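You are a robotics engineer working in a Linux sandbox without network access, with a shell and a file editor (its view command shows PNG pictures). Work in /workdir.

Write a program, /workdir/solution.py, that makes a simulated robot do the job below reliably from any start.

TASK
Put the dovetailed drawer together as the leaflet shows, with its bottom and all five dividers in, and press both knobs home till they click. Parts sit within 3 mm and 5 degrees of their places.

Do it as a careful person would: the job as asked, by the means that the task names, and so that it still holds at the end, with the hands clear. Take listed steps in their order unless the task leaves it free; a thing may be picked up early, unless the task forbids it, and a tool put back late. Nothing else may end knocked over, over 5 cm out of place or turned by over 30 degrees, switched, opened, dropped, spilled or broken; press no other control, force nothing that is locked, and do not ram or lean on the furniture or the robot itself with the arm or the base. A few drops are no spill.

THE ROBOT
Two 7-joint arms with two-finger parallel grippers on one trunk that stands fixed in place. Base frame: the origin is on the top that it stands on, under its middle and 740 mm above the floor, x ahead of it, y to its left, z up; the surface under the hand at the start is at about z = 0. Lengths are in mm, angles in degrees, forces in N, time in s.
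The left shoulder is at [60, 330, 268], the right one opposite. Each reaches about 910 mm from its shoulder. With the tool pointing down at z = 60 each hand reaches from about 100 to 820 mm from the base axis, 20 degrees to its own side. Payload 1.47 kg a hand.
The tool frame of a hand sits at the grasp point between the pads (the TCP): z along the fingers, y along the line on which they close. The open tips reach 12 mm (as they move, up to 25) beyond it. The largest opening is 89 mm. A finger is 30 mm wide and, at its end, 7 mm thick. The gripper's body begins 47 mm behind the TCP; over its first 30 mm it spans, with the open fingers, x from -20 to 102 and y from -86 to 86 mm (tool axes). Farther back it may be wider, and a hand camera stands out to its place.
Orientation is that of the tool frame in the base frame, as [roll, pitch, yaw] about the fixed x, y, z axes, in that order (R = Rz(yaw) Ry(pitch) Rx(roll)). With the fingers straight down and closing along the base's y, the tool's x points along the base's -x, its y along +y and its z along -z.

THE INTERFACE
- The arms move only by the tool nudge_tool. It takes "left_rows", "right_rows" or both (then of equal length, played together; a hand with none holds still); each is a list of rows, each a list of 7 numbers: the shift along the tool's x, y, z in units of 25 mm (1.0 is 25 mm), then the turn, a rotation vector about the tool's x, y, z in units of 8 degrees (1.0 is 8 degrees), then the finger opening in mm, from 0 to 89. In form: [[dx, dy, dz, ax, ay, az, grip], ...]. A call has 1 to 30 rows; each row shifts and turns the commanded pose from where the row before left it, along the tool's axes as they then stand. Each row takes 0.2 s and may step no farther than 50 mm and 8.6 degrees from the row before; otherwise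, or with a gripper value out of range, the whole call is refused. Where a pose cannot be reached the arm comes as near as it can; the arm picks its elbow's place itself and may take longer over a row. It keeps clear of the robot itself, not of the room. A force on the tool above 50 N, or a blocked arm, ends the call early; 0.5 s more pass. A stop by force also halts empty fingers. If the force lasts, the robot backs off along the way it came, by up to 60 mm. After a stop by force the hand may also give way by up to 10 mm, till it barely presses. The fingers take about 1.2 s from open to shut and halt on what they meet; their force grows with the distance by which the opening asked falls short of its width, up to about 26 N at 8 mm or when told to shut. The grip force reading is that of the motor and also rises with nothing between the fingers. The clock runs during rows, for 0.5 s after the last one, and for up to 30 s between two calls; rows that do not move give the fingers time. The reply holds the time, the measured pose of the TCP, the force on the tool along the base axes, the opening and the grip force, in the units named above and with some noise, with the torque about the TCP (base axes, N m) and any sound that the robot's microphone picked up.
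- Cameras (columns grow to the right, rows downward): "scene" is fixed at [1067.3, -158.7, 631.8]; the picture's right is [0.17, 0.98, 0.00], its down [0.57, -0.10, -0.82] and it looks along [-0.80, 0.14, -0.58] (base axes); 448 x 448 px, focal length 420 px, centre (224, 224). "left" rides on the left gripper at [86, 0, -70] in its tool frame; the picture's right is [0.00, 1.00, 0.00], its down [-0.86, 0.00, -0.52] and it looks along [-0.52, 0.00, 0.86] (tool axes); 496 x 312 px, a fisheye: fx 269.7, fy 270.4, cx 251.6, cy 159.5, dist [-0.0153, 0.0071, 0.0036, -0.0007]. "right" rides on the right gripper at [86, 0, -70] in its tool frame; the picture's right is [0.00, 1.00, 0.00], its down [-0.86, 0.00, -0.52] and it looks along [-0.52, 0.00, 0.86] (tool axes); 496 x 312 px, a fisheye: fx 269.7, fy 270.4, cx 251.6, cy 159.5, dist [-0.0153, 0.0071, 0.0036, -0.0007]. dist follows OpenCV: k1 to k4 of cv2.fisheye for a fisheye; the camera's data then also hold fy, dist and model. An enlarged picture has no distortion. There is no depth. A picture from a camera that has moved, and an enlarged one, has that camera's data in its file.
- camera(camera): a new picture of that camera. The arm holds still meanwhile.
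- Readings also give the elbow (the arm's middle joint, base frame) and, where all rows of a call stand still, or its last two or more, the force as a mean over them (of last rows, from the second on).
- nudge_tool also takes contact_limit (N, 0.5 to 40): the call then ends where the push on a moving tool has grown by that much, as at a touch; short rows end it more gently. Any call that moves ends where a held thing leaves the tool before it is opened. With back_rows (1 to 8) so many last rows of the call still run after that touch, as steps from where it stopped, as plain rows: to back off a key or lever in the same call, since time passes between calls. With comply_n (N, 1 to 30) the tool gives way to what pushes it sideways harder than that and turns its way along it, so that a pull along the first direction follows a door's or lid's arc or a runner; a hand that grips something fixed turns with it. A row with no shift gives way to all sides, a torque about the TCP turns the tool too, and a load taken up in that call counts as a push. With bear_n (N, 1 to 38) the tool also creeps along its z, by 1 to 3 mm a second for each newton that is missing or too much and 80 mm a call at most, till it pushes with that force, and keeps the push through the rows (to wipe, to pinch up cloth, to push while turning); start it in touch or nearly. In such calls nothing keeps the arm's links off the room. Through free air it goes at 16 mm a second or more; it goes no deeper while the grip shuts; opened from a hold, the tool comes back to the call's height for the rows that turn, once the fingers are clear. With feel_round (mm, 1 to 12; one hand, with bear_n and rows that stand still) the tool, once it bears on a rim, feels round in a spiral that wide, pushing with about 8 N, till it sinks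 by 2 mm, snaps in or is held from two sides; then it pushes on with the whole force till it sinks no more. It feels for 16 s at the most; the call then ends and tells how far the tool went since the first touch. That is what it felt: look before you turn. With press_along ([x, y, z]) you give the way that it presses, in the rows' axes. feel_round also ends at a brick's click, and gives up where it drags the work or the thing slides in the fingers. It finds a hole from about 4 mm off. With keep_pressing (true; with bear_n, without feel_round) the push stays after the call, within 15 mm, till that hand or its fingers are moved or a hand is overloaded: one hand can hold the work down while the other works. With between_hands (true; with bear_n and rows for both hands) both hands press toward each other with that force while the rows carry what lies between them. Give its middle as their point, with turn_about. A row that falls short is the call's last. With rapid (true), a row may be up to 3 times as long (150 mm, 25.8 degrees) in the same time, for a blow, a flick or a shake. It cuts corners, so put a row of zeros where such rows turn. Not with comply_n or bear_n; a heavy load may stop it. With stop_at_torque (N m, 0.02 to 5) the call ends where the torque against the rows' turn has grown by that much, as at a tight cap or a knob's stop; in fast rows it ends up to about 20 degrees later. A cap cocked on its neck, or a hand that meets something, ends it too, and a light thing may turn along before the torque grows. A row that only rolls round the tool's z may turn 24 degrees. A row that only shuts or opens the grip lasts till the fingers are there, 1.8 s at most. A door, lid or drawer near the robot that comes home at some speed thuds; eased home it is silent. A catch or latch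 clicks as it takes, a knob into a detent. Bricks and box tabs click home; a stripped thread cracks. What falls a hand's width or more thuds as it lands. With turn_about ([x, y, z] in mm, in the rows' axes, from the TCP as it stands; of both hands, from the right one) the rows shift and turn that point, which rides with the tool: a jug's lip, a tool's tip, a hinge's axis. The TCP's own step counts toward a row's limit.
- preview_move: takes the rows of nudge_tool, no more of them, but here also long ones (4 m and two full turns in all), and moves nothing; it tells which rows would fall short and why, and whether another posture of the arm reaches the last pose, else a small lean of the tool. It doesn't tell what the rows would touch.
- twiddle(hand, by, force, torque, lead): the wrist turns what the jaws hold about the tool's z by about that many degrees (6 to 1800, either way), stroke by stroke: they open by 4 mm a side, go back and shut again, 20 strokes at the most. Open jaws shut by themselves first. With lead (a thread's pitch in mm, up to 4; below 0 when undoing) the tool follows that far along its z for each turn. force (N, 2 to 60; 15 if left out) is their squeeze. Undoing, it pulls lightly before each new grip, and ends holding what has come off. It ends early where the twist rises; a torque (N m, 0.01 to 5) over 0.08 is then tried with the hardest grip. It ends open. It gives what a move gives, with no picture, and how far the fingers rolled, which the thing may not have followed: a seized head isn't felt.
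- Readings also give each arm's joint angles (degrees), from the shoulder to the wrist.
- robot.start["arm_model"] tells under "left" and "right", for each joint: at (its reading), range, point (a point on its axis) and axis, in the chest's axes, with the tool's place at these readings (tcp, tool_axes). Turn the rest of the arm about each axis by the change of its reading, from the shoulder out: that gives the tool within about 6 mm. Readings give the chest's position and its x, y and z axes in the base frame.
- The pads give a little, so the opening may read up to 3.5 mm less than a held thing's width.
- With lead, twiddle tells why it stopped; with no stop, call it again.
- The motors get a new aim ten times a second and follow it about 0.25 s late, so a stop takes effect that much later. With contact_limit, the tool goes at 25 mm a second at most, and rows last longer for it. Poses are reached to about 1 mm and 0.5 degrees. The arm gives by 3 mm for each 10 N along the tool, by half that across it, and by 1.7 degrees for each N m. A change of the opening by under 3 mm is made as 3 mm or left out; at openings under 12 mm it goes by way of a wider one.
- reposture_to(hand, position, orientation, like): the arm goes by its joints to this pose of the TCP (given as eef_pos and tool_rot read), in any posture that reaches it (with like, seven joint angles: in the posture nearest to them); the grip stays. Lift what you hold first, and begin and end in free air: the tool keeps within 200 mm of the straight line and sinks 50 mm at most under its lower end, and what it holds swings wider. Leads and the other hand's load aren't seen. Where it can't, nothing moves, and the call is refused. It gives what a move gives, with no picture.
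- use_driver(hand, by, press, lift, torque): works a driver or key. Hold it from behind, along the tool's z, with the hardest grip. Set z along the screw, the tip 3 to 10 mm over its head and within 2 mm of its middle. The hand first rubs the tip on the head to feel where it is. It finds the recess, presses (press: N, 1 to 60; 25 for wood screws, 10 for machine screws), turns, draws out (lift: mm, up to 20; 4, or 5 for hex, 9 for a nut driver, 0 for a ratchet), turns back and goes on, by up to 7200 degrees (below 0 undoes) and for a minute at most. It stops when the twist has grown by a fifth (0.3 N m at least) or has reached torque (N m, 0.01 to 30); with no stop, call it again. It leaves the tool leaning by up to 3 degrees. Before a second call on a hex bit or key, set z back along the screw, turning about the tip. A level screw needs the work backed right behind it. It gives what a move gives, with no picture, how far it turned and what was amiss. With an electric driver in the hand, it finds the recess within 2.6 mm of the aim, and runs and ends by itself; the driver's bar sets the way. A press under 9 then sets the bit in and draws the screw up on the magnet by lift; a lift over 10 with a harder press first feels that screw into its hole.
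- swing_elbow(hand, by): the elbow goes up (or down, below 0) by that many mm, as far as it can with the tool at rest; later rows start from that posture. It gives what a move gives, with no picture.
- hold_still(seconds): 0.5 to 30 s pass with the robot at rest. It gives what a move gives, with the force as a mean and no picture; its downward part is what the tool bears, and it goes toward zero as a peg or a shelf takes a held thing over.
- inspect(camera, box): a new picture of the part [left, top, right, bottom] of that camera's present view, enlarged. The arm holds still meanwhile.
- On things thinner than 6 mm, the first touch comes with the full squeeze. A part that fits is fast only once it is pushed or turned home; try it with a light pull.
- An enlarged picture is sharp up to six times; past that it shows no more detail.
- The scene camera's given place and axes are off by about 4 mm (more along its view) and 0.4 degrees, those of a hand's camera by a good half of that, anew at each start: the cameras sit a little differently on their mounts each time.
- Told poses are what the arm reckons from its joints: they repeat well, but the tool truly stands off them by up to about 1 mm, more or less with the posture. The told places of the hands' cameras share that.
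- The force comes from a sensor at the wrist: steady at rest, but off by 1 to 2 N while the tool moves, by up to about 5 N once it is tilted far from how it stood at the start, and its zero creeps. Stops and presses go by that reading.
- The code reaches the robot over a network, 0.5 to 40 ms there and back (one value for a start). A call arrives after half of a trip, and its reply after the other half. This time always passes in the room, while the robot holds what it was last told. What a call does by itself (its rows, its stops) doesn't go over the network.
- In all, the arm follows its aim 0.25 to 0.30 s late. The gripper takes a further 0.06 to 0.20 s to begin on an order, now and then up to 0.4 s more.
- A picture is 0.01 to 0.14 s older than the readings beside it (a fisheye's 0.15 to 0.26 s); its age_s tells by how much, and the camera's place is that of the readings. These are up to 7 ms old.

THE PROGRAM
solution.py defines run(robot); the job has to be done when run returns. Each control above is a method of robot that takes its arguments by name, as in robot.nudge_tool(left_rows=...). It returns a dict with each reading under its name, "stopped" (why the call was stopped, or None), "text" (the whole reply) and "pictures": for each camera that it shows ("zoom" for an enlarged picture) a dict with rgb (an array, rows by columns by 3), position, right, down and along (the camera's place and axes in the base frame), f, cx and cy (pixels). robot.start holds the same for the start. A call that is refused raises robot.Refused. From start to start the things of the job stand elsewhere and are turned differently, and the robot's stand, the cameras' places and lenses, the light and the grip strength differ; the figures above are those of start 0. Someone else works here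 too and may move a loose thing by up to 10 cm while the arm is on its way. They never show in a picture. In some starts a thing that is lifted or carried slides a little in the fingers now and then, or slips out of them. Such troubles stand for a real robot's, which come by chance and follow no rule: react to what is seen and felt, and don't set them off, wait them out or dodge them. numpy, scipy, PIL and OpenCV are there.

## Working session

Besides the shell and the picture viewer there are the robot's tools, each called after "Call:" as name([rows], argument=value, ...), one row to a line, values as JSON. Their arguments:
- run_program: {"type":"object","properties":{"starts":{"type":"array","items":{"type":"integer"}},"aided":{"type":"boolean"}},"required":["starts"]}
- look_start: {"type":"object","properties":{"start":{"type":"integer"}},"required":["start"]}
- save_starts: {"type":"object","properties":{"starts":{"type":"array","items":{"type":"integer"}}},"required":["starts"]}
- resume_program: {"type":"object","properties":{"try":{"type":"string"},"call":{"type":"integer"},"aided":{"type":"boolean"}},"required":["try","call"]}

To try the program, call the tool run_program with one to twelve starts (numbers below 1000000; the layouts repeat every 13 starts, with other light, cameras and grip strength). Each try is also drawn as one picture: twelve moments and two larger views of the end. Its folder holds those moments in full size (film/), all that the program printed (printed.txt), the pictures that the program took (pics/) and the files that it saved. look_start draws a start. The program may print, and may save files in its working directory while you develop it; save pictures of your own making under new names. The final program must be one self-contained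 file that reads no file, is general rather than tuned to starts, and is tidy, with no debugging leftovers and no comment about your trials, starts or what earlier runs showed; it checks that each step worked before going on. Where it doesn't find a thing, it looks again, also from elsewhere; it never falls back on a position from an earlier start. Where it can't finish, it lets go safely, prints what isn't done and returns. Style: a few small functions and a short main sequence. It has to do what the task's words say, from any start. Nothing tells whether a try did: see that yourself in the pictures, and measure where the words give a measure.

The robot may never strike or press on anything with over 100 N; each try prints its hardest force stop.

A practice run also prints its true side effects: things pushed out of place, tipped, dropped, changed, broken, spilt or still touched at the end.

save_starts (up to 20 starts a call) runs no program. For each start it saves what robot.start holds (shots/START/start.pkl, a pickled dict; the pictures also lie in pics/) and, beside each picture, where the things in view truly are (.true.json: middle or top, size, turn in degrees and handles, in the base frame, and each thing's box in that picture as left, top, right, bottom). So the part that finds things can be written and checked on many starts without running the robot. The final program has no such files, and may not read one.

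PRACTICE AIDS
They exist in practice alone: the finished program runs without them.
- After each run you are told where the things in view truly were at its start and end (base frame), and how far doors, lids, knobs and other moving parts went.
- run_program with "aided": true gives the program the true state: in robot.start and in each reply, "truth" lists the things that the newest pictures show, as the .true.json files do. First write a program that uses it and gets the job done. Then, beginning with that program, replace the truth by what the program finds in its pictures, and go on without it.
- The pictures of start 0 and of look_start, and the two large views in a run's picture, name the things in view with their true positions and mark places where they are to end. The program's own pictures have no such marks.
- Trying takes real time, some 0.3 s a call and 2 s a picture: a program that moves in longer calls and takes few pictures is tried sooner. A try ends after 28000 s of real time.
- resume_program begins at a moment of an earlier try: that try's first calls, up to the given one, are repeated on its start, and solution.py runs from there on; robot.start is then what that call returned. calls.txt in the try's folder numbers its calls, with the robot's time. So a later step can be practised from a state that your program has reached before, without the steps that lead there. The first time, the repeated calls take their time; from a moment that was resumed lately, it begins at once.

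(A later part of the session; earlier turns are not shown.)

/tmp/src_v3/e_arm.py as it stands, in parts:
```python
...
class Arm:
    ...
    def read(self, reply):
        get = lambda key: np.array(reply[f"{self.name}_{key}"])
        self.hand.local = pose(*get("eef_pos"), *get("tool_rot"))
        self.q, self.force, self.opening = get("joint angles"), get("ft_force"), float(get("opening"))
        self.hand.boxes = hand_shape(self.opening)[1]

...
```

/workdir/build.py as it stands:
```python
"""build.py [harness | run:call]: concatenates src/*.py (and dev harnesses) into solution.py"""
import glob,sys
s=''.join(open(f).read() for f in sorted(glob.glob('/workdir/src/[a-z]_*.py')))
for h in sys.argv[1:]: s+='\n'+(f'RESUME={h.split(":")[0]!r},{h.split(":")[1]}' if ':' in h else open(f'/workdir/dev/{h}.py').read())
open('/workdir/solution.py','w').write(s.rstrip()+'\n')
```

```bash
cd /workdir && cat src/k_fit.py src/l_steps.py; cat dev/smoke.py dev/trace.py
```

```text
# ---------------------------------------------------------------- fitting a part into the drawer

def entry(part):
    """The shift from its seat at which the part is just clear of the drawer."""
    return np.array({"bottom": (0, 147, 0), "knob": (0, -15, 0)}.get(part.name, (0, 0, 66 - part.seat[2, 3])))


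def guide(kit, part, y):
    """The drawer's pose as it counts for the part at this distance from the front: the sides may splay or sag."""
    if part in kit.sides + kit.knobs:
        return kit.drawer.world()
    frames, y = [side.world() @ inv(side.seat) for side in kit.sides], np.clip(y, 0, 144)
    a, b = (apply(T, (x, y, 10)) for T, x in zip(frames, (-SIDE_X, SIDE_X)))
    weights = (1, np.inf) if part.name in ("bottom", "short divider") else (np.inf, 1)
    T = pose(*(a + b) / 2)
    T[:3, :3] = Rotation.align_vectors([b - a, frames[0][:3, 1] + frames[1][:3, 1]], np.eye(3)[:2], weights)[0].as_matrix()
    return T @ pose(0, -y, -10)


def misfit(kit, part, seat):
    """How far each corner of the part is from its place; the corners that a side carries count from that side."""
    places, carriers = apply(seat, part.corners()), [side.world() @ inv(side.seat) for side in kit.sides]
    frames = [kit.drawer.world()] * 2 if part in kit.sides + kit.knobs else carriers
    return np.where(places[:, :1] < 0, *[apply(inv(T) @ part.world(), part.corners()) for T in frames]) - places


def sight(arm, kit, search, spots=(), loose=None):
    """Measure the drawer, and a held or loose part, in the same pictures; with the other hand's too if it looks on."""
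    tipped, views = kit.drawer.parent is not None, arm.look(*spots)
    free = {kit.drawer: (1.5, 1.5, 1.5, 0.7, 0.4, 0.5) if tipped else (1.5, 1.5, 0.7, 0, 0, 0.5)}
    if arm.other.watching:
        free[arm.other.witness] = 1.5, 1.5, 1.5, 0.3, 0.3, 0.3
        views += arm.other.look(*spots, camera=arm.other.witness)
    for side in kit.sides:
        if side.parent is kit.drawer:
            free[side] = (0, 0, 0.7, 0.3, 1, 0.7) if tipped else (0, 0, 0, 0, 0, 0.2 if kit.back.parent is kit.drawer else 0.7)
    if loose:
        free[loose] = (2, 0.3, 0.3, 0, 1, 1) if loose in kit.knobs else (0.5, 0.5, 2, 0, 1, 0.3)
    if arm.held:
        free[arm.held] = in_hand(arm.held)
    seen = refit(views, arm.cell.bodies, free, search)
    if max(seen.get(board, 0) for board in kit.boards if board.parent is kit.drawer) < SURE:
        raise Trouble("the drawer is not where it was")
    if loose and seen[loose] < SURE:
        loose.attach(None)
        raise Trouble(f"the {loose.name} is not in its seat")


class Insertion:
    """The line along which the held part goes into its seat; places on it count in mm before the seat."""

    def __init__(self, arm, kit, seat):
        self.arm, self.kit, self.seat, self.part = arm, kit, seat, arm.held
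        self.start = norm(entry(self.part))
        self.out, self.offset = entry(self.part) / self.start, np.eye(4)

    def place(self, before):
        T = pose(*self.out * before) @ self.seat
        return guide(self.kit, self.part, T[1, 3]) @ T

    def left(self):
        return (self.part.world() - self.place(0))[:3, 3] @ self.kit.drawer.world()[:3, :3] @ self.out

    def line_up(self):
        """Stand the part just before the entry, by what the cameras see of both."""
        for search in (4, 0, 0):
            sight(self.arm, self.kit, search, ends(self.part, 0))
            lead = apply(self.part.local, (29, 0, 0) if self.part in self.kit.knobs else (0, 0, 0))
            T = self.place(self.start) @ inv(self.part.local)
            change = norm(apply(T, lead) - apply(self.arm.hand.local, lead))
            self.offset = self.arm.steer(T, lead, self.kit.drawer.world()[:3, :3] @ self.out)
            if change < 1.5 and not search:
                break

    def go(self, before, step, **options):
        return self.arm.move(self.offset @ self.place(before) @ inv(self.part.local), step=step, **options)

    def feel(self):
        """Bear lightly where the part has caught, and go from side to side. Returns whether it has sunk."""
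        caught = self.left()
        for along, width in ((0, 1.6), (0, 2.4), (1, 2.4), (0, 3.2)):
            T = self.arm.aim
            self.arm.move(T @ pose(along, width), T @ pose(-along, -width), T, step=0.45, bear_n=3)
            print("FEEL", round(caught, 1), round(self.left(), 1), self.arm.force)
            if self.left() < caught - 2:
                return True
        return False

    def push(self):
        """Go on to the seat, and look. Returns whether the part got there."""
        knob = self.part in self.kit.knobs
        for _ in range(3):
            self.go(-2 if knob else -7, 0.7 if knob else 1.2, contact_limit=3 if knob else 5)
            print("LEFT", self.part.name, round(self.left(), 1), self.arm.force)
            sight(self.arm, self.kit, 4, ends(self.part))
            print("LEFT", self.part.name, round(self.left(), 1), misfit(self.kit, self.part, self.seat)[[0, 3, 4, 7]].ravel())
            if self.left() < 3:
                return self.part is not self.kit.bottom or abs(misfit(self.kit, self.part, self.seat)[:, 2]).max() < 3.5
            if not (knob or self.feel()):
                break
        return False

    def slide_home(self):
        """Bring the part into its seat and let go of it; where it catches, back out and line it up afresh."""
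        for _ in range(3):
            self.line_up()
            if self.push():
                let_go(self.arm, self.kit.drawer)
                return self.assume_home()
            self.go(self.start, 4)
        self.go(self.start + 20, 10)
        raise Trouble(f"the {self.part.name} does not go in")

    def assume_home(self):
        self.part.local = inv(self.kit.drawer.world()) @ self.place(0)

    def make_sure(self):
        """Look whether the board that was let go is home; where an end stands out, press it with the shut fingers."""
        arm, part = self.arm, self.part
        arm.move(arm.aim @ pose(z=-60), step=10)
        above = arm.aim
        for _ in range(4):
            sight(arm, self.kit, 4, ends(part), part)
            proud = misfit(self.kit, part, self.seat) @ self.out
            print("PROUD", part.name, proud[[1, 5]])
            if proud.max() < 2.2:
                return self.assume_home()
            flip = 0 if above[:3, 0] @ part.world()[:3, 0] < 0 else 180
            T = part.world() @ pose(0.55 * part.corners()[np.argmax(proud), 0], 0, part.size[2] + 25, rz=flip) @ DOWN
            arm.move(T @ pose(z=-8), grip=0, wait=4)
            arm.move(T @ pose(z=proud.max() + 6), step=1.2, contact_limit=12)
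            arm.move(T @ pose(z=-8), above)
            self.assume_home()
        part.attach(None)
        raise Trouble(f"the {part.name} does not go home")


# ---------------------------------------------------------------- the steps of the leaflet

def fetch(cell, kit, part):
    """Get the part into a hand that can bring it to its seat."""
    def plan():
        bodies = [b for b in cell.bodies if b is not part]
        picks = [(0, arm, inv(part.local)) for arm in cell.arms if arm.held is part] or ways_to_pick(cell, part, bodies)
        return best_way(cell, kit, kit.drawer.world(), part, bodies, picks)

    if part.world()[0, 3] < -2000 or kit.drawer.local is LOST:
        raise Trouble(f"the {'drawer' if kit.drawer.local is LOST else part.name} is not to be seen")
    way = plan()
    if way.cost > 30 and part in kit.knobs and part.parent is None:
        relay(cell, kit, part)
        way = plan()
    if way.arm is None:
        raise Trouble(f"no arm can bring the {part.name} to its place")
    if not way.picker.held:
        pick(way.picker, part, way.hold)
    if way.picker is not way.arm:
        hand_over(way.picker, way.grasp)
    return way


def free_places(cell, kit, part, arm):
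    """Places on the table with room for the part, handy for this arm, and the bodies that are in the way there."""
    site = Body("site", boxes=[((-116, -75, 0), (116, 150, 62))], local=kit.drawer.world())
    others = [p for p in cell.parts if p is not part] + [site]
    spots = cell.ground.SPOTS[::4, ::4].reshape(-1, 3)
    lack = np.maximum(part.size[0] / 2 + 30 - cell.ground.at(free_room(cell, others), spots), 0)
    order = np.argsort(10 * lack + norm(spots - (380, 0.4 * arm.chain.point[0, 1], 0), axis=1))
    places = [pose(*spot, rz=yaw_of(site.local) + 90 + yaw) for spot in spots[order[:8]] for yaw in (0, 60, -60)]
    return places, others + [cell.stand, cell.top]


def relay(cell, kit, knob):
    """Lay a knob at a free spot from which it can be taken to its hole."""
    upright = grasps(knob)[0]
    user = best_way(cell, kit, kit.drawer.world(), knob, [cell.stand, cell.top], [(0, arm, upright) for arm in cell.arms]).arm
    places, bodies = free_places(cell, kit, knob, user or cell.arms[0])
    picks, best = ways_to_pick(cell, knob, bodies[:-3] + bodies[-2:])[:3], (HOPELESS, None, None, None)
    for goal in (place @ Knob.LYING for place in places):
        cost = lambda arm, hold: arm.plan([goal @ hold, raised(goal @ hold, 130)], 37, bodies=bodies, other_q=arm.other.home)[0]
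        if user and picks and best[0] > 5 + picks[0][0] and (later := cost(user, upright)) < 10:
            best = min([best] + [(later + now + cost(arm, hold), arm, hold, goal) for now, arm, hold in picks], key=lambda b: b[0])
    _, arm, hold, goal = best
    if arm is None:
        raise Trouble("a knob lies where no arm can take it")
    pick(arm, knob, hold)
    put_down(arm, goal)


def set_aside(cell, kit, arm):
    """Put the held part down at a free spot."""
    part = arm.held
    places, bodies = free_places(cell, kit, part, arm)
    level = raised(DOWN, -apply(DOWN @ part.local, part.corners())[:, 2].min())
    T = min((place @ level for place in places), key=lambda T: arm.plan([T, raised(T, 130)], arm.opening + 12, bodies=bodies)[0])
    put_down(arm, T @ part.local)


def stand_front(cell, kit, front):
    if front.local is not LOST and front.parent is None:
        kit.drawer.local = choose_site(cell, kit)
        for knob in kit.knobs:
            if (abs(apply(inv(kit.drawer.local), knob.world()[:3, 3])[:2] - (0, 45)) < (145, 135)).all():
                relay(cell, kit, knob)
    put_down(fetch(cell, kit, front).arm, kit.drawer.world() @ front.seat)
    kit.drawer.local = front.world() @ inv(front.seat)
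    front.attach(kit.drawer)


def approach(cell, kit, part):
    """Fetch a part, bring it near its seat and let the other hand's camera look on. Returns its line of insertion."""
    way, site = fetch(cell, kit, part), kit.drawer.world()
    cell.go(way.arm, way_in(site, part, way.seat, inv(part.local)), part.size[1] + 6)
    sight(way.arm, kit, 6)
    line = Insertion(way.arm, kit, way.seat)
    line.go(line.start + 12, 30)
    T = line.place(0)
    if part in kit.knobs:
        cell.watch(way.arm, apply(T, (10, 0, 0)), (yaw_of(T) - 75, yaw_of(T) + 75))
    else:
        cell.watch(way.arm, T[:3, 3] * (1, 1, 0) + (0, 0, 65), (yaw_of(T) + 90, yaw_of(T) - 90))
    return line


def drop_in(cell, kit, part):
    line = approach(cell, kit, part)
    line.slide_home()
    line.make_sure()
    line.arm.move(raised(line.arm.aim, 70))


@contextmanager
def tipped_up(holder, kit, grasp):
    """Hold the drawer by its front with its rear raised, so that a hand can come level with the grooves."""
    sight(holder, kit, 5)
    site, offset = kit.drawer.world(), close_on(holder, kit.front, grasp)
    kit.drawer.attach(holder.hand)
    holder.watching, holder.held, holder.witness.local = True, kit.drawer, np.eye(4)
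    arc = [offset @ tilted(site, angle) @ kit.front.seat @ grasp for angle in range(0, TILT + 1, 2)]
    try:
        if not holder.move(*arc):
            raise Trouble("the drawer cannot be tipped")
        for side in kit.sides:
            side.local = side.local @ inv(side.pivot) @ pose(ry=2) @ side.pivot
        yield
    finally:
        holder.other.move(holder.other.aim @ pose(z=-15), raised(holder.other.aim @ pose(z=-15), 60))
        holder.move(*[T for T in arc[::-1] if gap(T, arc[0])[1] < gap(holder.aim, arc[0])[1] + 1])
        holder.watching, holder.held, kit.drawer.parent, kit.drawer.local = False, None, None, site
        for side in kit.sides:
            side.local = side.seat
        holder.move(grip=32, wait=1)
        holder.move(raised(holder.aim, 130))


def slide_in_bottom(cell, kit, bottom):
    way, site = fetch(cell, kit, bottom), kit.drawer.world()
    arm, holder = way.arm, way.arm.other
    cell.go(arm, way_in(site, bottom, way.seat, inv(bottom.local)), 12)
    holder.move(grip=36, wait=1)
    cell.go(holder, way.aid, 36)
    with tipped_up(holder, kit, inv(site @ kit.front.seat) @ way.aid[1]):
        for search in (6, 3):
            sight(arm, kit, search, [(apply(side.world(), (76, 0, 25)), 80) for side in kit.sides])
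        line = Insertion(arm, kit, way.seat)
        line.go(line.start + 12, 30)
        line.slide_home()
        line.make_sure()
    bottom.local = way.seat
    sight(holder, kit, 5)


def set_knob(cell, kit, knob):
    line = approach(cell, kit, knob)
    line.slide_home()
    out = pose(*-25 * knob.world()[:3, 0]) @ line.arm.aim
    line.arm.move(out, raised(out, 110))


def brace(arm, kit, T):
    """Stand the shut fingers at this pose behind the back."""
    site = kit.drawer.world()
    arm.cell.go(arm, [site @ T, raised(site @ T, 130)], 0)
    sight(arm, kit, 4)
    T = kit.drawer.world() @ T
    arm.move(raised(T, 60) @ pose(x=4))
    if not arm.move(T @ pose(x=4), step=4, contact_limit=6):
        raise Trouble("there is no room behind the drawer")
    arm.move(T)


def press_knob(cell, kit, knob):
    """Press the knob home with one hand's shut fingers against the other's."""
    site, bodies = kit.drawer.world(), [b for b in cell.bodies if b is not knob]
    arm = best_way(cell, kit, site, knob, bodies, [(0, a, grasps(knob)[0]) for a in cell.arms]).arm or cell.arms[0]
    for hand in cell.arms:
        hand.move(grip=0, wait=1)
    brace(arm.other, kit, backing(knob.seat[0, 3]))
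    cell.go(arm, [site @ pressing(knob, 0), site @ pressing(knob, 14), raised(site @ pressing(knob, 14), 110)], 0, alone=False)
    sight(arm, kit, 5, ends(knob), knob)
    site, arm.heard = kit.drawer.world(), ""
    arm.move(site @ pressing(knob, 14))
    for force in (24, 38):
        arm.move(site @ pressing(knob, -25), step=1.5, contact_limit=force)
        print("KNOB", force, arm.heard, (inv(site @ pressing(knob, 0)) @ arm.hand.local)[:3, 3], arm.force, arm.other.force)
        if "snap" in arm.heard or "click" in arm.heard:
            break
    arm.move(site @ pressing(knob, 14), step=4)
    arm.other.move(arm.other.aim @ pose(x=5), raised(arm.other.aim @ pose(x=5), 130))
    arm.move(raised(arm.aim, 70))
    knob.local = knob.seat
    sight(arm, kit, 5, ends(knob), knob)
    print("PROUD knob", misfit(kit, knob, knob.seat).mean(0))
    if misfit(kit, knob, knob.seat)[:, 1].mean() < -2.5:
        raise Trouble("a knob does not go home")
    knob.pressed, knob.local = True, knob.seat
    arm.move(raised(arm.aim, 60))


# ---------------------------------------------------------------- the job

def leaflet(kit):
    """The steps in their order, each with its part."""
    return ([(stand_front, kit.front)] + [(drop_in, side) for side in kit.sides] + [(slide_in_bottom, kit.bottom)]
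            + [(drop_in, part) for part in [kit.back] + kit.dividers] + [(set_knob, knob) for knob in kit.knobs])


def assemble(cell, kit):
    """Do the steps that are still to be done."""
    for step, part in leaflet(kit):
        if part.parent is not kit.drawer:
            step(cell, kit, part)
        if part in kit.knobs and not part.pressed:
            press_knob(cell, kit, part)


def stand_clear(cell):
    """Draw both hands back from the work, and rest the arms."""
    for arm in sorted(cell.arms, key=lambda arm: arm.held is not None):
        if not arm.held and arm.grip < arm.opening - 3:
            arm.move(grip=min(arm.opening + 12, 89), wait=1)
        if arm.aim[2, 3] < 170 or arm.aim[2, 2] > -0.5:
            arm.move(arm.aim @ pose(z=-100), step=15)
    for arm in sorted(cell.arms, key=lambda arm: -arm.aim[2, 3]):
        cell.rest(arm)


def prepare(cell, kit, setbacks):
    """Make ready for another go: a held part gets a few tries, else everything is looked for afresh."""
    if setbacks:
        stand_clear(cell)
    for arm in cell.arms:
        if arm.held and arm.held is not kit.bottom and setbacks[-3:] == [arm.held] * 3:
            set_aside(cell, kit, arm)
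    if not any(arm.held for arm in cell.arms):
        take_stock(cell, kit)


def finish(cell, kit):
    """Put down what is still held, take the hands clear and say what is not done."""
    for _ in range(3):
        try:
            stand_clear(cell)
            for arm in (arm for arm in cell.arms if arm.held):
                set_aside(cell, kit, arm)
                cell.rest(arm)
            break
        except (Trouble, cell.robot.Refused) as trouble:
            print(f"Setback: {trouble}.")
    missing = [p.name for _, p in leaflet(kit) if p.parent is not kit.drawer or p in kit.knobs and not p.pressed]
    print(f"Not done: {', '.join(missing)}." if missing else "The drawer is together, and both knobs are home.")


def run(robot):
    cell, kit, setbacks = Cell(robot), Kit(), []
    while len(setbacks) < 10:
        try:
            prepare(cell, kit, setbacks)
            assemble(cell, kit)
            break
        except (Trouble, robot.Refused) as trouble:
            print(f"Setback: {trouble}.")
            setbacks.append(cell.arms[0].held or cell.arms[1].held)
    finish(cell, kit)
"""smoke.py start: runs the built solution against a kinematic stand-in, with the stock taken from the cache"""
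import os,sys; os.environ['OPENBLAS_NUM_THREADS']='1'
S=int(sys.argv[1]); os.makedirs(f'/tmp/smoke{S}',exist_ok=True); os.chdir(f'/tmp/smoke{S}')
import pickle
exec(compile(open('/workdir/solution.py').read(),'/workdir/solution.py','exec'))
exec(open('/workdir/dev/fake.py').read())
D=f'/workdir/runs/014_start{S}'; st=pickle.load(open(D+'/start.pkl','rb'))
class F(Fake):
    def nudge_tool(s,left_rows=None,right_rows=None,**k):
        c=DEV['cell']; s.r['stopped']=None; s.r['text']=''; s.r['heard']=''
        for arm,rows in zip(c.arms,(left_rows,right_rows)):
            if not rows: continue
            if k.get('contact_limit')==3 and len(rows)>10:
                rows=rows[:-9]; s.r['stopped']='touch'
            if k.get('contact_limit',0)>25: s.r['heard']='click'
            Fake.nudge_tool(s,**{arm.name+'_rows':rows})
            T=pose(*s.r[arm.name+'_eef_pos'],*s.r[arm.name+'_tool_rot']); tip=apply(T,(0,0,22 ))
            for p in c.parts:
                if p.name!='rack' and any(((apply(inv(p.world()),tip)>lo-3)&(apply(inv(p.world()),tip)<hi+3)).all() for lo,hi in p.boxes): s.r[arm.name+'_opening']=max(rows[-1][6],span(p,inv(p.world())@T))
            if arm.held: s.r[arm.name+'_opening']=max(rows[-1][6],span(arm.held,inv(arm.held.local)) if arm.held.size else 18)
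        return s.r
    def hold_still(s,seconds): s.r['stopped']=None; return s.r
    def reposture_to(s,**k): s.r['stopped']=None; return Fake.reposture_to(s,**k)
    def camera(s,camera):
        a=[a for a in DEV['cell'].arms if a.name==camera][0]; T=a.hand.local@a.mount
        p=dict(s.start['pictures'][camera],position=T[:3,3],right=T[:3,0],down=T[:3,1],along=T[:3,2]); return dict(pictures={camera:p,'zoom':p})
    def inspect(s,camera,box): return s.camera(camera)
def take_stock(c,kit):
    A={a.name:a for a in c.arms}; c.parts=kit.parts
    c.views=[View(p,A[h].camera,{A[n].hand:T for n,T in H.items()}) for p,h,H in pickle.load(open(D+'/views.pkl','rb'))]
    for v in c.views: v.prepare([c.stand]+[a.hand for a in c.arms],[(p[:3],p[3]) for a in c.arms for p in a.tubes[:4]])
    for p,T in zip(kit.parts+[a.camera for a in c.arms],pickle.load(open(f'/tmp/stock_014_{S}.pkl','rb'))):
        if p is not kit.bottom: p.local=T
    c.ground=Ground(c.room,c.views,kit.parts)
    for a in c.arms: c.robot.r.set(a.name,a.home); a.read(c.robot.r.r); a.aim=a.hand.local
def _fit(views,bodies,free,search=0,shown=None): return {b:np.ones(50,bool) for b in (shown or [b for b in bodies if any(b.rides(f) for f in free) and len(b.points)])}
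_bw=best_way
def best_way(cell,kit,site,part,bodies,picks):
    w=_bw(cell,kit,site,part,bodies,picks)
    if DEV.get('on'): builtins.print(f'{part.name[:9]}:{w.cost:.0f}{w.picker.name[0] if w.arm else ""}{w.arm.name[0] if w.arm else ""}',end=' ')
    return w
_w=_Cell.watch
def watch(s,arm,*a): _w(s,arm,*a); builtins.print('' if arm.other.watching else 'NOWATCH',end='')
_Cell.watch=watch
import time; t0=time.time()
run(F(st)); builtins.print(S,'site',six(DEV['kit'].drawer.world()),f'{time.time()-t0:.0f}s'); os.system('grep -A30 Traceback log.txt | tail -12')
# ---- development tracing
import pickle, time, traceback, builtins
np.set_printoptions(precision=1, suppress=True, linewidth=200)
def six(T): return np.r_[T[:3,3],angles_of(T)]
class Spy:
    def __init__(s,robot,n=0): s.r=robot; s.n=n; s.start=robot.start; s.Refused=robot.Refused; s.seen=[]; s.last=s.start; s.t=0
    def __getattr__(s,tool):
        def f(**a):
            s.n+=1
            try: r=getattr(s.r,tool)(**a)
            except s.Refused as e: s.n-=1; log('REFUSED',tool,e,np.array(a.get('like',0)),np.array(s.last[a.get('hand','left')+'_joint angles'])); raise
            s.t=r.get('time',s.t); s.last=r if 'time' in r else s.last
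            for k,p in (r.get('pictures') or {}).items(): p['file']=f'{s.n:03d}_{k}'
            if r.get('truth') and tool=='camera': s.seen=r['truth']
            if tool in('nudge_tool','reposture_to'):
                h=a.get('hand') or ('left' if 'left_rows' in a else 'right')
                extra={k:v for k,v in r.items() if 'sound' in k or 'heard' in k}
                rows=a.get(h+'_rows',[])
                log(f"   {tool[:5]} {h[0]} n{len(rows)} lim{a.get('contact_limit')} pos {np.array(r[h+'_eef_pos'])} rot {np.array(r[h+'_tool_rot'])} F {np.array(r[h+'_ft_force'])} M {r[h+'_ft_torque']} o {r[h+'_opening']}",r['stopped'] or '',extra or '',[l for l in r['text'].split('\n') if not l.startswith(('time','left_','right_','chest','left joints','right joints'))] or '')
            return r
        return f
LOG=open('log.txt','w'); FITS=[]; DEV={}
def log(*a): builtins.print(DEV['spy'].n,f"{DEV['spy'].t:.0f}s",*a,file=LOG,flush=True)
def say(*a): log(*a); builtins.print(*a)
def print(*a): (say if str(a[0]).startswith(('Setback','Not done','The drawer')) else log)(*a,*([f"@{DEV['spy'].n}"] if str(a[0]).startswith('Setback') else []))
def everything(): return DEV['kit'].parts+[DEV['kit'].drawer]+[x for a in DEV['cell'].arms for x in(a.hand,a.camera,a.witness)]
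def snapshot():
    B=everything(); return [(b.local,None if b.parent is None else B.index(b.parent),b.pivot,b.boxes) for b in B]
TRUE={'front':'oak drawer front','left side':'left drawer side','right side':'right drawer side','back':'drawer back','bottom':'plywood drawer bottom','knob':'walnut knob'}
def versus(b):
    ts=[t for t in getattr(DEV['spy'],'seen',[]) if t['name']==TRUE.get(b.name,b.name)]
    if not ts: return ''
    W=b.world(); c=apply(W,(11,0,0) if b.name=='knob' else b.middle); t=min(ts,key=lambda t:norm(c-t['centre']))
    return f"err {W[:3,:3].T@(c-t['centre'])} yaw {(yaw_of(W)-t['yaw']+45)%90-45:.1f} tilt {t['tilt']}"
_fit=fit
def fit(views,bodies,free,search=0,shown=None):
    if not DEV.get('on'): return _fit(views,bodies,free,search,shown)
    B=everything(); before=snapshot(); old={b:b.local for b in free}; r=_fit(views,bodies,free,search,shown)
    FITS.append(dict(views=[({k:v for k,v in w.picture.items() if k!='rgb'},B.index(w.camera),{B.index(h):T for h,T in w.hands.items()}) for w in views],before=before,after=snapshot(),free={B.index(b):u for b,u in free.items()},search=search,n=DEV['spy'].n))
    log(f'FIT#{len(FITS)-1}',len(views),'views;',*[f'{b.name}: moved {six(b.pivot@inv(old[b])@b.local@inv(b.pivot))};' for b in free])
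    for b,v in r.items(): log(f'       {b.name} {share(v):.2f}',versus(b))
    return r
def traced(name):
    f=globals()[name]
    def g(*a,**k):
        tag=[x.name for x in a if isinstance(x,(Body,Arm))]
        if name in STEPS:
            DEV['on']=True; c=DEV['cell']
            pickle.dump(dict(n=DEV['spy'].n,bodies=snapshot(),arms=[(x.aim,x.grip,x.mount,x.home,x.camera.table_tones) for x in c.arms],pressed=[k.pressed for k in DEV['kit'].knobs]),open(f"state_{DEV['spy'].n}.pkl",'wb'))
            if not DEV.get('g'): DEV['g']=1; pickle.dump({k:v.astype(np.float32) if v.dtype==float else v for k,v in c.ground.__dict__.items()},open('ground.pkl','wb'))
        if name=='take_stock': DEV['on']=False; DEV['g']=0
        log('>>',name,*tag); r=f(*a,**k); log('<<',name,*tag,r if isinstance(r,(bool,np.bool_)) else ''); return r
    globals()[name]=g
STEPS=[n for n in('stand_front','drop_in','slide_in_bottom','set_knob','press_knob') if n in globals()]
for _n in STEPS+[n for n in('take_stock','choose_site','pick','put_down','hand_over','meeting','relay','set_aside','stand_clear','finish') if n in globals()]: traced(_n)
_Cell,_Kit,_run=Cell,Kit,run
def Cell(r): DEV['cell']=_Cell(r); return DEV['cell']
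def Kit(): DEV['kit']=_Kit(); return DEV['kit']
def resumed(robot):
    cell,kit=Cell(robot),Kit(); cell.parts=kit.parts; D=f'/workdir/runs/{RESUME[0]}'
    S=pickle.load(open(f'{D}/state_{RESUME[1]}.pkl','rb')); B=everything()
    for b,(T,p,pv,bx) in zip(B,S['bodies']): b.local,b.parent,b.pivot=T,None if p is None else B[p],pv
    for a,s in zip(cell.arms,S['arms']): a.aim,a.grip,a.mount,a.home,a.camera.table_tones=s
    cell.ground.__dict__.update({k:v.astype(float) if v.dtype==np.float32 else v for k,v in pickle.load(open(D+'/ground.pkl','rb')).items()})
    for k,p in zip(kit.knobs,S.get('pressed',(0,0))): k.pressed=p
    for b in B:
        if b.local[0,3]<-2900: b.local=LOST
    cell.call('hold_still',seconds=0.5)
    _p=prepare; globals().update(Cell=lambda r:cell,Kit=lambda:kit,prepare=lambda c,k,s:s and _p(c,k,s)); _run(robot)
def run(robot):
    DEV['spy']=Spy(robot)
    if 'RESUME' in globals(): DEV['spy'].start=DEV['spy'].last=pickle.load(open(f'/workdir/runs/{RESUME[0]}/start.pkl','rb')); DEV['spy'].n=RESUME[1]
    pickle.dump(DEV['spy'].start,open('start.pkl','wb'))
    try: (resumed if 'RESUME' in globals() else _run)(DEV['spy'])
    except Exception as e: say('ENDED',DEV['spy'].n,repr(e)); log(traceback.format_exc())
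    c=DEV['cell']; pickle.dump(FITS,open('fits.pkl','wb'))
    pickle.dump([({k:v for k,v in w.picture.items() if k!='rgb'},w.camera.parent.name,{b.name:T for b,T in w.hands.items()},np.packbits(w.own)) for w in c.views],open('views.pkl','wb'))
    builtins.print('calls',DEV['spy'].n,'t',DEV['spy'].t)
```

```bash
cd /workdir && printf '\n\n' >> src/i_job.py && python3 - <<'E'
import glob
for f in sorted(glob.glob('src/[a-z]_*.py')):
    s=open(f).read().strip('\n')
    open(f,'w').write(s+'\n\n\n')
E
python3 build.py trace && ls /tmp/stock_014_* && (timeout 550 python3 dev/smoke.py 27 2>&1 | tail -20)
```

```text
/tmp/stock_014_27.pkl
/tmp/stock_014_28.pkl
/tmp/stock_014_29.pkl
/tmp/stock_014_30.pkl
/tmp/stock_014_31.pkl
/tmp/stock_014_32.pkl
/tmp/stock_014_33.pkl
/tmp/stock_014_34.pkl
/tmp/stock_014_35.pkl
/tmp/stock_014_36.pkl
/tmp/stock_014_38.pkl
bottom:13lr knob:0ll knob:0ll left side:1rr right sid:1rr back:1rr long divi:0ll short div:0rr front:0ll bottom:5lr knob:1ll knob:1ll left side:1rr right sid:1rr back:1rr long divi:0ll short div:0rr front:0ll front:0ll left side:1rr right sid:0rr bottom:39lr back:1rr long divi:0ll long divi:0rr short div:0rr short div:0rr short div:0rr knob:1ll knob:1ll knob:1ll knob:2ll The drawer is together, and both knobs are home.
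calls 875 t 0.0
27 site [ 303.4    1.8    0.     0.    -0.  -165. ] 43s
```

Call:
run_program(starts=[39,40,41,42,43,44], aided=true)

```text
start 39: the program ran to its end; ended at 2606 s after 1514 calls; force stops 0; side effects: none; picture: runs/027_start39/film.png
truly, at the start (base frame, mm): oak drawer front middle [326.0, -101.0, 31.0], turned 8.0 degrees; left drawer side middle [407.0, 84.0, 31.0], turned -6.0 degrees; right drawer side middle [541.0, 60.0, 31.0], turned -15.0 degrees; drawer back middle [611.0, 104.0, 25.0], turned 95.0 degrees; plywood drawer bottom middle [117.0, 170.0, 84.0], turned 23.0 degrees; long divider middle [144.0, 107.0, 32.0], turned 23.0 degrees; long divider middle [130.0, 140.0, 32.0], turned 23.0 degrees; short divider middle [187.0, 8.0, 32.0], turned 23.0 degrees; short divider middle [172.0, 41.0, 32.0], turned 23.0 degrees; short divider middle [158.0, 74.0, 32.0], turned 23.0 degrees; walnut knob middle [536.0, -174.0, 10.0], turned -55.0 degrees; walnut knob middle [261.0, -191.0, 10.0], turned -16.0 degrees; dovetailed drawer leaflet middle [399.0, 346.0, 133.0], turned -1.0 degrees; knob block middle [520.0, -65.0, 8.0], turned 0.0 degrees; divider rack middle [151.0, 91.0, 13.0], turned 23.0 degrees
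truly, at the end (base frame, mm): oak drawer front middle [340.0, -289.0, 31.0], turned 15.0 degrees; left drawer side middle [226.0, -241.0, 31.0], turned 15.0 degrees; right drawer side middle [414.0, -190.0, 31.0], turned 15.0 degrees; drawer back middle [611.0, 104.0, 25.0], turned 95.0 degrees; plywood drawer bottom middle [117.0, 170.0, 84.0], turned 23.0 degrees; long divider middle [144.0, 107.0, 32.0], turned 23.0 degrees; long divider middle [130.0, 140.0, 32.0], turned 23.0 degrees; short divider middle [187.0, 8.0, 32.0], turned 23.0 degrees; short divider middle [172.0, 41.0, 32.0], turned 23.0 degrees; short divider middle [158.0, 74.0, 32.0], turned 23.0 degrees; walnut knob middle [536.0, -174.0, 10.0], turned -55.0 degrees; walnut knob middle [298.0, 9.0, 10.0], turned 143.0 degrees; dovetailed drawer leaflet middle [399.0, 346.0, 133.0], turned -1.0 degrees
Setback: the left arm is refused its way. @253
Setback: the left arm is refused its way. @254
Setback: the left arm is refused its way. @273
Setback: the left arm is refused its way. @443
Setback: the left arm is refused its way. @614
Setback: the left arm is refused its way. @789
Setback: the right arm is refused its way. @1087
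Setback: the right arm is refused its way. @1212
Setback: the right arm is refused its way. @1336
Setback: the right arm is refused its way. @1469
Not done: bottom, back, long divider, long divider, short divider, short divider, short divider, knob, knob.
calls 1471 t 2606.0

start 40: the program ran to its end; ended at 4747 s after 2659 calls; force stops 0; side effects: none; picture: runs/027_start40/film.png
truly, at the start (base frame, mm): oak drawer front middle [238.0, -87.0, 31.0], turned -92.0 degrees; left drawer side middle [412.0, -253.0, 31.0], turned -73.0 degrees; right drawer side middle [355.0, -348.0, 31.0], turned -97.0 degrees; drawer back middle [290.0, -400.0, 25.0], turned 5.0 degrees; plywood drawer bottom middle [396.0, 201.0, 84.0], turned -61.0 degrees; long divider middle [336.0, 168.0, 32.0], turned -61.0 degrees; long divider middle [368.0, 186.0, 32.0], turned -61.0 degrees; short divider middle [242.0, 116.0, 32.0], turned -61.0 degrees; short divider middle [273.0, 133.0, 32.0], turned -61.0 degrees; short divider middle [305.0, 151.0, 32.0], turned -61.0 degrees; walnut knob middle [109.0, -159.0, 10.0], turned -50.0 degrees; walnut knob middle [302.0, -194.0, 10.0], turned -59.0 degrees; divider rack middle [320.0, 159.0, 13.0], turned -61.0 degrees; dovetailed drawer leaflet middle [625.0, -191.0, 133.0], turned -95.0 degrees; knob block middle [235.0, -320.0, 8.0], turned -90.0 degrees; cup hinge middle [445.0, 347.0, 38.0], turned -99.0 degrees
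truly, at the end (base frame, mm): oak drawer front middle [296.0, 16.0, 32.0], turned -168.0 degrees; left drawer side middle [409.0, -39.0, 35.0], turned -167.0 degrees; right drawer side middle [214.0, -81.0, 36.0], turned -170.0 degrees; drawer back middle [290.0, -400.0, 25.0], turned 5.0 degrees; plywood drawer bottom middle [314.0, -112.0, 19.0], turned -105.0 degrees; long divider middle [336.0, 168.0, 32.0], turned -61.0 degrees; long divider middle [368.0, 186.0, 32.0], turned -61.0 degrees; short divider middle [239.0, 121.0, 32.0], turned -62.0 degrees; short divider middle [274.0, 134.0, 32.0], turned -61.0 degrees; short divider middle [305.0, 151.0, 32.0], turned -61.0 degrees; walnut knob middle [109.0, -159.0, 10.0], turned -50.0 degrees; cup hinge middle [365.0, 347.0, 38.0], turned -78.0 degrees; cup hinge middle [445.0, 347.0, 38.0], turned -99.0 degrees; hinge cover middle [282.0, 347.0, 5.0], turned -84.0 degrees; knob block middle [235.0, -320.0, 8.0], turned -90.0 degrees; hinge cover middle [220.0, 347.0, 5.0], turned -95.0 degrees
truly, parts that move: way bar (green end pushed in: it drives in; red: o slides from -5 (shut) to 5 (open) mm: 5 at the start, 5 to 5 on the way, 5 at the end; electric cross screwdriver shaft turns from 0 (shut) to 360 (open) degrees: -0 at the start, -0 to -0 on the way, -0 at the end
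Setback: the bottom does not go in. @553
Setback: the bottom is not in its seat. @644
Setback: the drawer is not to be seen. @936
Setback: the drawer is not to be seen. @1189
Setback: the drawer is not to be seen. @1431
Setback: the drawer is not to be seen. @1680
Setback: the drawer is not to be seen. @1915
Setback: the drawer is not to be seen. @2145
Setback: the drawer is not to be seen. @2386
Setback: the drawer is not to be seen. @2642
Not done: bottom, back, long divider, long divider, short divider, short divider, short divider, knob, knob.
calls 2648 t 4747.0

start 41: the program ran to its end; ended at 3536 s after 2327 calls; force stops 1, the hardest at 55 N; side effects: none; picture: runs/027_start41/film.png
truly, at the start (base frame, mm): oak drawer front middle [200.0, -56.0, 31.0], turned -70.0 degrees; left drawer side middle [297.0, -239.0, 31.0], turned -102.0 degrees; right drawer side middle [342.0, -307.0, 31.0], turned -89.0 degrees; drawer back middle [286.0, -359.0, 25.0], turned 5.0 degrees; plywood drawer bottom middle [394.0, 169.0, 84.0], turned -123.0 degrees; long divider middle [336.0, 206.0, 32.0], turned -123.0 degrees; long divider middle [366.0, 186.0, 32.0], turned -123.0 degrees; short divider middle [245.0, 265.0, 32.0], turned -123.0 degrees; short divider middle [276.0, 245.0, 32.0], turned -123.0 degrees; short divider middle [306.0, 226.0, 32.0], turned -123.0 degrees; walnut knob middle [104.0, -68.0, 10.0], turned -131.0 degrees; walnut knob middle [313.0, -175.0, 10.0], turned -42.0 degrees; divider rack middle [321.0, 216.0, 13.0], turned -123.0 degrees; cup hinge middle [395.0, 397.0, 38.0], turned -99.0 degrees; cup hinge middle [315.0, 397.0, 38.0], turned -78.0 degrees; dovetailed drawer leaflet middle [571.0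, -179.0, 133.0], turned -90.0 degrees
truly, at the end (base frame, mm): oak drawer front middle [253.0, -55.0, 31.0], turned 153.0 degrees; left drawer side middle [307.0, -170.0, 31.0], turned 155.0 degrees; right drawer side middle [132.0, -81.0, 31.0], turned 155.0 degrees; drawer back middle [195.0, -176.0, 37.0], turned -27.0 degrees; plywood drawer bottom middle [217.0, -131.0, 10.0], turned 154.0 degrees; long divider middle [214.0, -135.0, 32.0], turned -27.0 degrees; long divider middle [232.0, -99.0, 32.0], turned -27.0 degrees; short divider middle [182.0, -97.0, 32.0], turned -116.0 degrees; short divider middle [263.0, -138.0, 32.0], turned -116.0 degrees; short divider middle [223.0, -117.0, 32.0], turned 64.0 degrees; walnut knob middle [302.0, -63.0, 35.0], turned -27.0 degrees; walnut knob middle [543.0, 240.0, 19.0], turned 23.0 degrees; cup hinge middle [315.0, 397.0, 38.0], turned -78.0 degrees; cup hinge middle [395.0, 397.0, 38.0], turned -99.0 degrees; divider rack middle [322.0, 215.0, 13.0], turned -123.0 degrees; dovetailed drawer leaflet middle [571.0, -179.0, 133.0], turned -90.0 degrees
truly, parts that move: way bar (green end pushed in: it drives in; red: o slides from -5 (shut) to 5 (open) mm: 5 at the start, 5 to 5 on the way, 5 at the end; electric cross screwdriver shaft turns from 0 (shut) to 360 (open) degrees: -0 at the start, -0 to -0 on the way, -0 at the end
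Setback: the left arm is refused its way. @786
Setback: the knob is not in its seat. @1070
Setback: the knob does not go in. @1400
Setback: no arm can bring the knob to its place. @1408
Setback: no arm can bring the knob to its place. @1408
Setback: the knob is not where it was. @1420
Setback: the drawer is not to be seen. @1680
Setback: the knob is not to be seen. @1907
Setback: the knob is not to be seen. @2098
Setback: the knob is not to be seen. @2322
Not done: knob, knob.
calls 2323 t 3536.2

start 42: the program ran to its end; ended at 3072 s after 2168 calls; force stops 0; side effects: none; picture: runs/027_start42/film.png
truly, at the start (base frame, mm): oak drawer front middle [205.0, -61.0, 31.0], turned -73.0 degrees; left drawer side middle [332.0, -222.0, 31.0], turned -93.0 degrees; right drawer side middle [331.0, -275.0, 31.0], turned -85.0 degrees; drawer back middle [247.0, -353.0, 25.0], turned -1.0 degrees; plywood drawer bottom middle [339.0, 183.0, 84.0], turned -122.0 degrees; long divider middle [281.0, 220.0, 32.0], turned -122.0 degrees; long divider middle [311.0, 201.0, 32.0], turned -122.0 degrees; short divider middle [190.0, 278.0, 32.0], turned -122.0 degrees; short divider middle [220.0, 259.0, 32.0], turned -122.0 degrees; short divider middle [250.0, 239.0, 32.0], turned -122.0 degrees; walnut knob middle [464.0, -389.0, 10.0], turned 160.0 degrees; walnut knob middle [89.0, -166.0, 10.0], turned -68.0 degrees; dovetailed drawer leaflet middle [548.0, -75.0, 133.0], turned -98.0 degrees; divider rack middle [266.0, 230.0, 13.0], turned -122.0 degrees; knob block middle [185.0, -270.0, 8.0], turned -90.0 degrees; cup hinge middle [395.0, 397.0, 38.0], turned -99.0 degrees
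truly, at the end (base frame, mm): oak drawer front middle [255.0, -2.0, 31.0], turned -164.0 degrees; left drawer side middle [371.0, -49.0, 31.0], turned -164.0 degrees; right drawer side middle [182.0, -103.0, 31.0], turned -164.0 degrees; drawer back middle [292.0, -130.0, 37.0], turned 16.0 degrees; plywood drawer bottom middle [277.0, -81.0, 10.0], turned -164.0 degrees; long divider middle [279.0, -86.0, 32.0], turned -164.0 degrees; long divider middle [271.0, -47.0, 40.0], turned 5.0 degrees; short divider middle [189.0, 278.0, 32.0], turned -122.0 degrees; short divider middle [219.0, 259.0, 32.0], turned -123.0 degrees; short divider middle [512.0, 179.0, 3.0], turned 18.0 degrees; walnut knob middle [464.0, -389.0, 10.0], turned 160.0 degrees; walnut knob middle [89.0, -166.0, 10.0], turned -68.0 degrees; cup hinge middle [315.0, 397.0, 38.0], turned -78.0 degrees; cup hinge middle [395.0, 397.0, 38.0], turned -99.0 degrees; divider rack middle [265.0, 230.0, 13.0], turned -122.0 degrees; hinge cover middle [232.0, 397.0, 5.0], turned -84.0 degrees
Setback: the left arm is refused its way. @230
Setback: the short divider does not go in. @979
Setback: the left arm is refused its way. @989
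Setback: the left arm was stopped: stopped (left hand): the arm was blocked (arm near the robot's body); the commanded pose is now the measured one. @1002
Setback: the short divider does not go in. @1337
Setback: the short divider does not go in. @1684
Setback: the short divider does not go in. @1982
Setback: the short divider has slipped out of the left hand. @1994
Setback: the left arm was stopped: stopped (left hand): the held thing left the tool; the commanded pose is now the measured one. @1995
Setback: the fingers have missed the short divider. @2146
Not done: short divider, short divider, short divider, knob, knob.
calls 2152 t 3071.7

start 43: the program ran to its end; ended at 915 s after 678 calls; force stops 0; side effects: none; picture: runs/027_start43/film.png
truly, at the start (base frame, mm): oak drawer front middle [147.0, -53.0, 31.0], turned -102.0 degrees; left drawer side middle [320.0, -261.0, 31.0], turned -92.0 degrees; right drawer side middle [278.0, -196.0, 31.0], turned -89.0 degrees; drawer back middle [348.0, -336.0, 25.0], turned -6.0 degrees; plywood drawer bottom middle [472.0, 229.0, 84.0], turned -71.0 degrees; long divider middle [407.0, 207.0, 32.0], turned -71.0 degrees; long divider middle [441.0, 218.0, 32.0], turned -71.0 degrees; short divider middle [305.0, 172.0, 32.0], turned -71.0 degrees; short divider middle [339.0, 183.0, 32.0], turned -71.0 degrees; short divider middle [373.0, 195.0, 32.0], turned -71.0 degrees; walnut knob middle [420.0, -91.0, 10.0], turned 104.0 degrees; walnut knob middle [220.0, -136.0, 10.0], turned -44.0 degrees; dovetailed drawer leaflet middle [568.0, -114.0, 133.0], turned -92.0 degrees; divider rack middle [390.0, 201.0, 13.0], turned -71.0 degrees; cup hinge middle [395.0, 397.0, 38.0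], turned -99.0 degrees; knob block middle [185.0, -270.0, 8.0], turned -90.0 degrees
truly, at the end (base frame, mm): oak drawer front middle [262.0, -78.0, 31.0], turned -17.0 degrees; left drawer side middle [191.0, 25.0, 31.0], turned -17.0 degrees; right drawer side middle [378.0, -33.0, 31.0], turned -17.0 degrees; drawer back middle [348.0, -336.0, 25.0], turned -6.0 degrees; plywood drawer bottom middle [61.0, 194.0, 3.0], turned 2.0 degrees; long divider middle [407.0, 207.0, 32.0], turned -71.0 degrees; long divider middle [441.0, 218.0, 32.0], turned -71.0 degrees; short divider middle [305.0, 172.0, 32.0], turned -71.0 degrees; short divider middle [339.0, 183.0, 32.0], turned -71.0 degrees; short divider middle [373.0, 195.0, 32.0], turned -71.0 degrees; walnut knob middle [423.0, -90.0, 10.0], turned 56.0 degrees; walnut knob middle [424.0, -150.0, 10.0], turned 39.0 degrees; cup hinge middle [315.0, 397.0, 38.0], turned -78.0 degrees; cup hinge middle [395.0, 397.0, 38.0], turned -99.0 degrees; divider rack middle [390.0, 201.0, 13.0], turned -71.0 degrees; hinge cover middle [232.0, 397.0, 5.0], turned -84.0 degrees
Setback: the bottom does not go in. @636
Setback: no arm can bring the bottom to its place. @641
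Setback: no arm can bring the bottom to its place. @641
Setback: no arm can bring the bottom to its place. @641
Setback: no arm can bring the bottom to its place. @641
Setback: no arm can bring the bottom to its place. @641
Setback: no arm can bring the bottom to its place. @641
Setback: no arm can bring the bottom to its place. @641
Setback: no arm can bring the bottom to its place. @641
Setback: no arm can bring the bottom to its place. @641
Setback: the bottom did not meet the table. @652
Setback: the bottom is not where it was. @675
Not done: bottom, back, long divider, long divider, short divider, short divider, short divider, knob, knob.
calls 678 t 914.6

start 44: the program ran to its end; ended at 945 s after 680 calls; force stops 0; side effects: none; picture: runs/027_start44/film.png
truly, at the start (base frame, mm): oak drawer front middle [204.0, -128.0, 31.0], turned -80.0 degrees; left drawer side middle [350.0, -330.0, 31.0], turned -79.0 degrees; right drawer side middle [376.0, -221.0, 31.0], turned -111.0 degrees; drawer back middle [406.0, -378.0, 25.0], turned 2.0 degrees; plywood drawer bottom middle [385.0, 187.0, 84.0], turned -60.0 degrees; long divider middle [325.0, 152.0, 32.0], turned -60.0 degrees; long divider middle [356.0, 170.0, 32.0], turned -60.0 degrees; short divider middle [232.0, 97.0, 32.0], turned -60.0 degrees; short divider middle [263.0, 115.0, 32.0], turned -60.0 degrees; short divider middle [294.0, 134.0, 32.0], turned -60.0 degrees; walnut knob middle [462.0, -427.0, 10.0], turned -131.0 degrees; walnut knob middle [157.0, -290.0, 10.0], turned 137.0 degrees; divider rack middle [310.0, 143.0, 13.0], turned -60.0 degrees; dovetailed drawer leaflet middle [585.0, -60.0, 133.0], turned -91.0 degrees; cup hinge middle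 [365.0, 347.0, 38.0], turned -78.0 degrees; cup hinge middle [445.0, 347.0, 38.0], turned -99.0 degrees
truly, at the end (base frame, mm): oak drawer front middle [280.0, -140.0, 31.0], turned 10.0 degrees; left drawer side middle [170.0, -82.0, 31.0], turned 10.0 degrees; right drawer side middle [363.0, -46.0, 31.0], turned 10.0 degrees; drawer back middle [406.0, -378.0, 25.0], turned 2.0 degrees; plywood drawer bottom middle [618.0, 308.0, 65.0], turned 28.0 degrees; long divider middle [325.0, 152.0, 32.0], turned -60.0 degrees; long divider middle [356.0, 170.0, 32.0], turned -60.0 degrees; short divider middle [232.0, 97.0, 32.0], turned -60.0 degrees; short divider middle [263.0, 116.0, 32.0], turned -60.0 degrees; short divider middle [294.0, 134.0, 32.0], turned -60.0 degrees; walnut knob middle [462.0, -427.0, 10.0], turned -131.0 degrees; walnut knob middle [157.0, -290.0, 10.0], turned 137.0 degrees; cup hinge middle [365.0, 347.0, 38.0], turned -78.0 degrees; cup hinge middle [445.0, 347.0, 38.0], turned -99.0 degrees; hinge cover middle [282.0, 347.0, 5.0], turned -84.0 degrees; knob block middle [235.0, -320.0, 8.0], turned -90.0 degrees
truly, parts that move: way bar (green end pushed in: it drives in; red: o slides from -5 (shut) to 5 (open) mm: 5 at the start, 5 to 5 on the way, 5 at the end; electric cross screwdriver shaft turns from 0 (shut) to 360 (open) degrees: -0 at the start, -0 to -0 on the way, -0 at the end
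Setback: the fingers meet something on their way to the bottom. @406
Setback: the bottom does not go in. @651
Setback: no arm can bring the bottom to its place. @658
Setback: no arm can bring the bottom to its place. @658
Setback: no arm can bring the bottom to its place. @658
Setback: no arm can bring the bottom to its place. @658
Setback: no arm can bring the bottom to its place. @658
Setback: no arm can bring the bottom to its place. @658
Setback: no arm can bring the bottom to its place. @658
Setback: no arm can bring the bottom to its place. @658
Setback: the bottom is not where it was. @675
Not done: bottom, back, long divider, long divider, short divider, short divider, short divider, knob, knob.
calls 680 t 944.5
```

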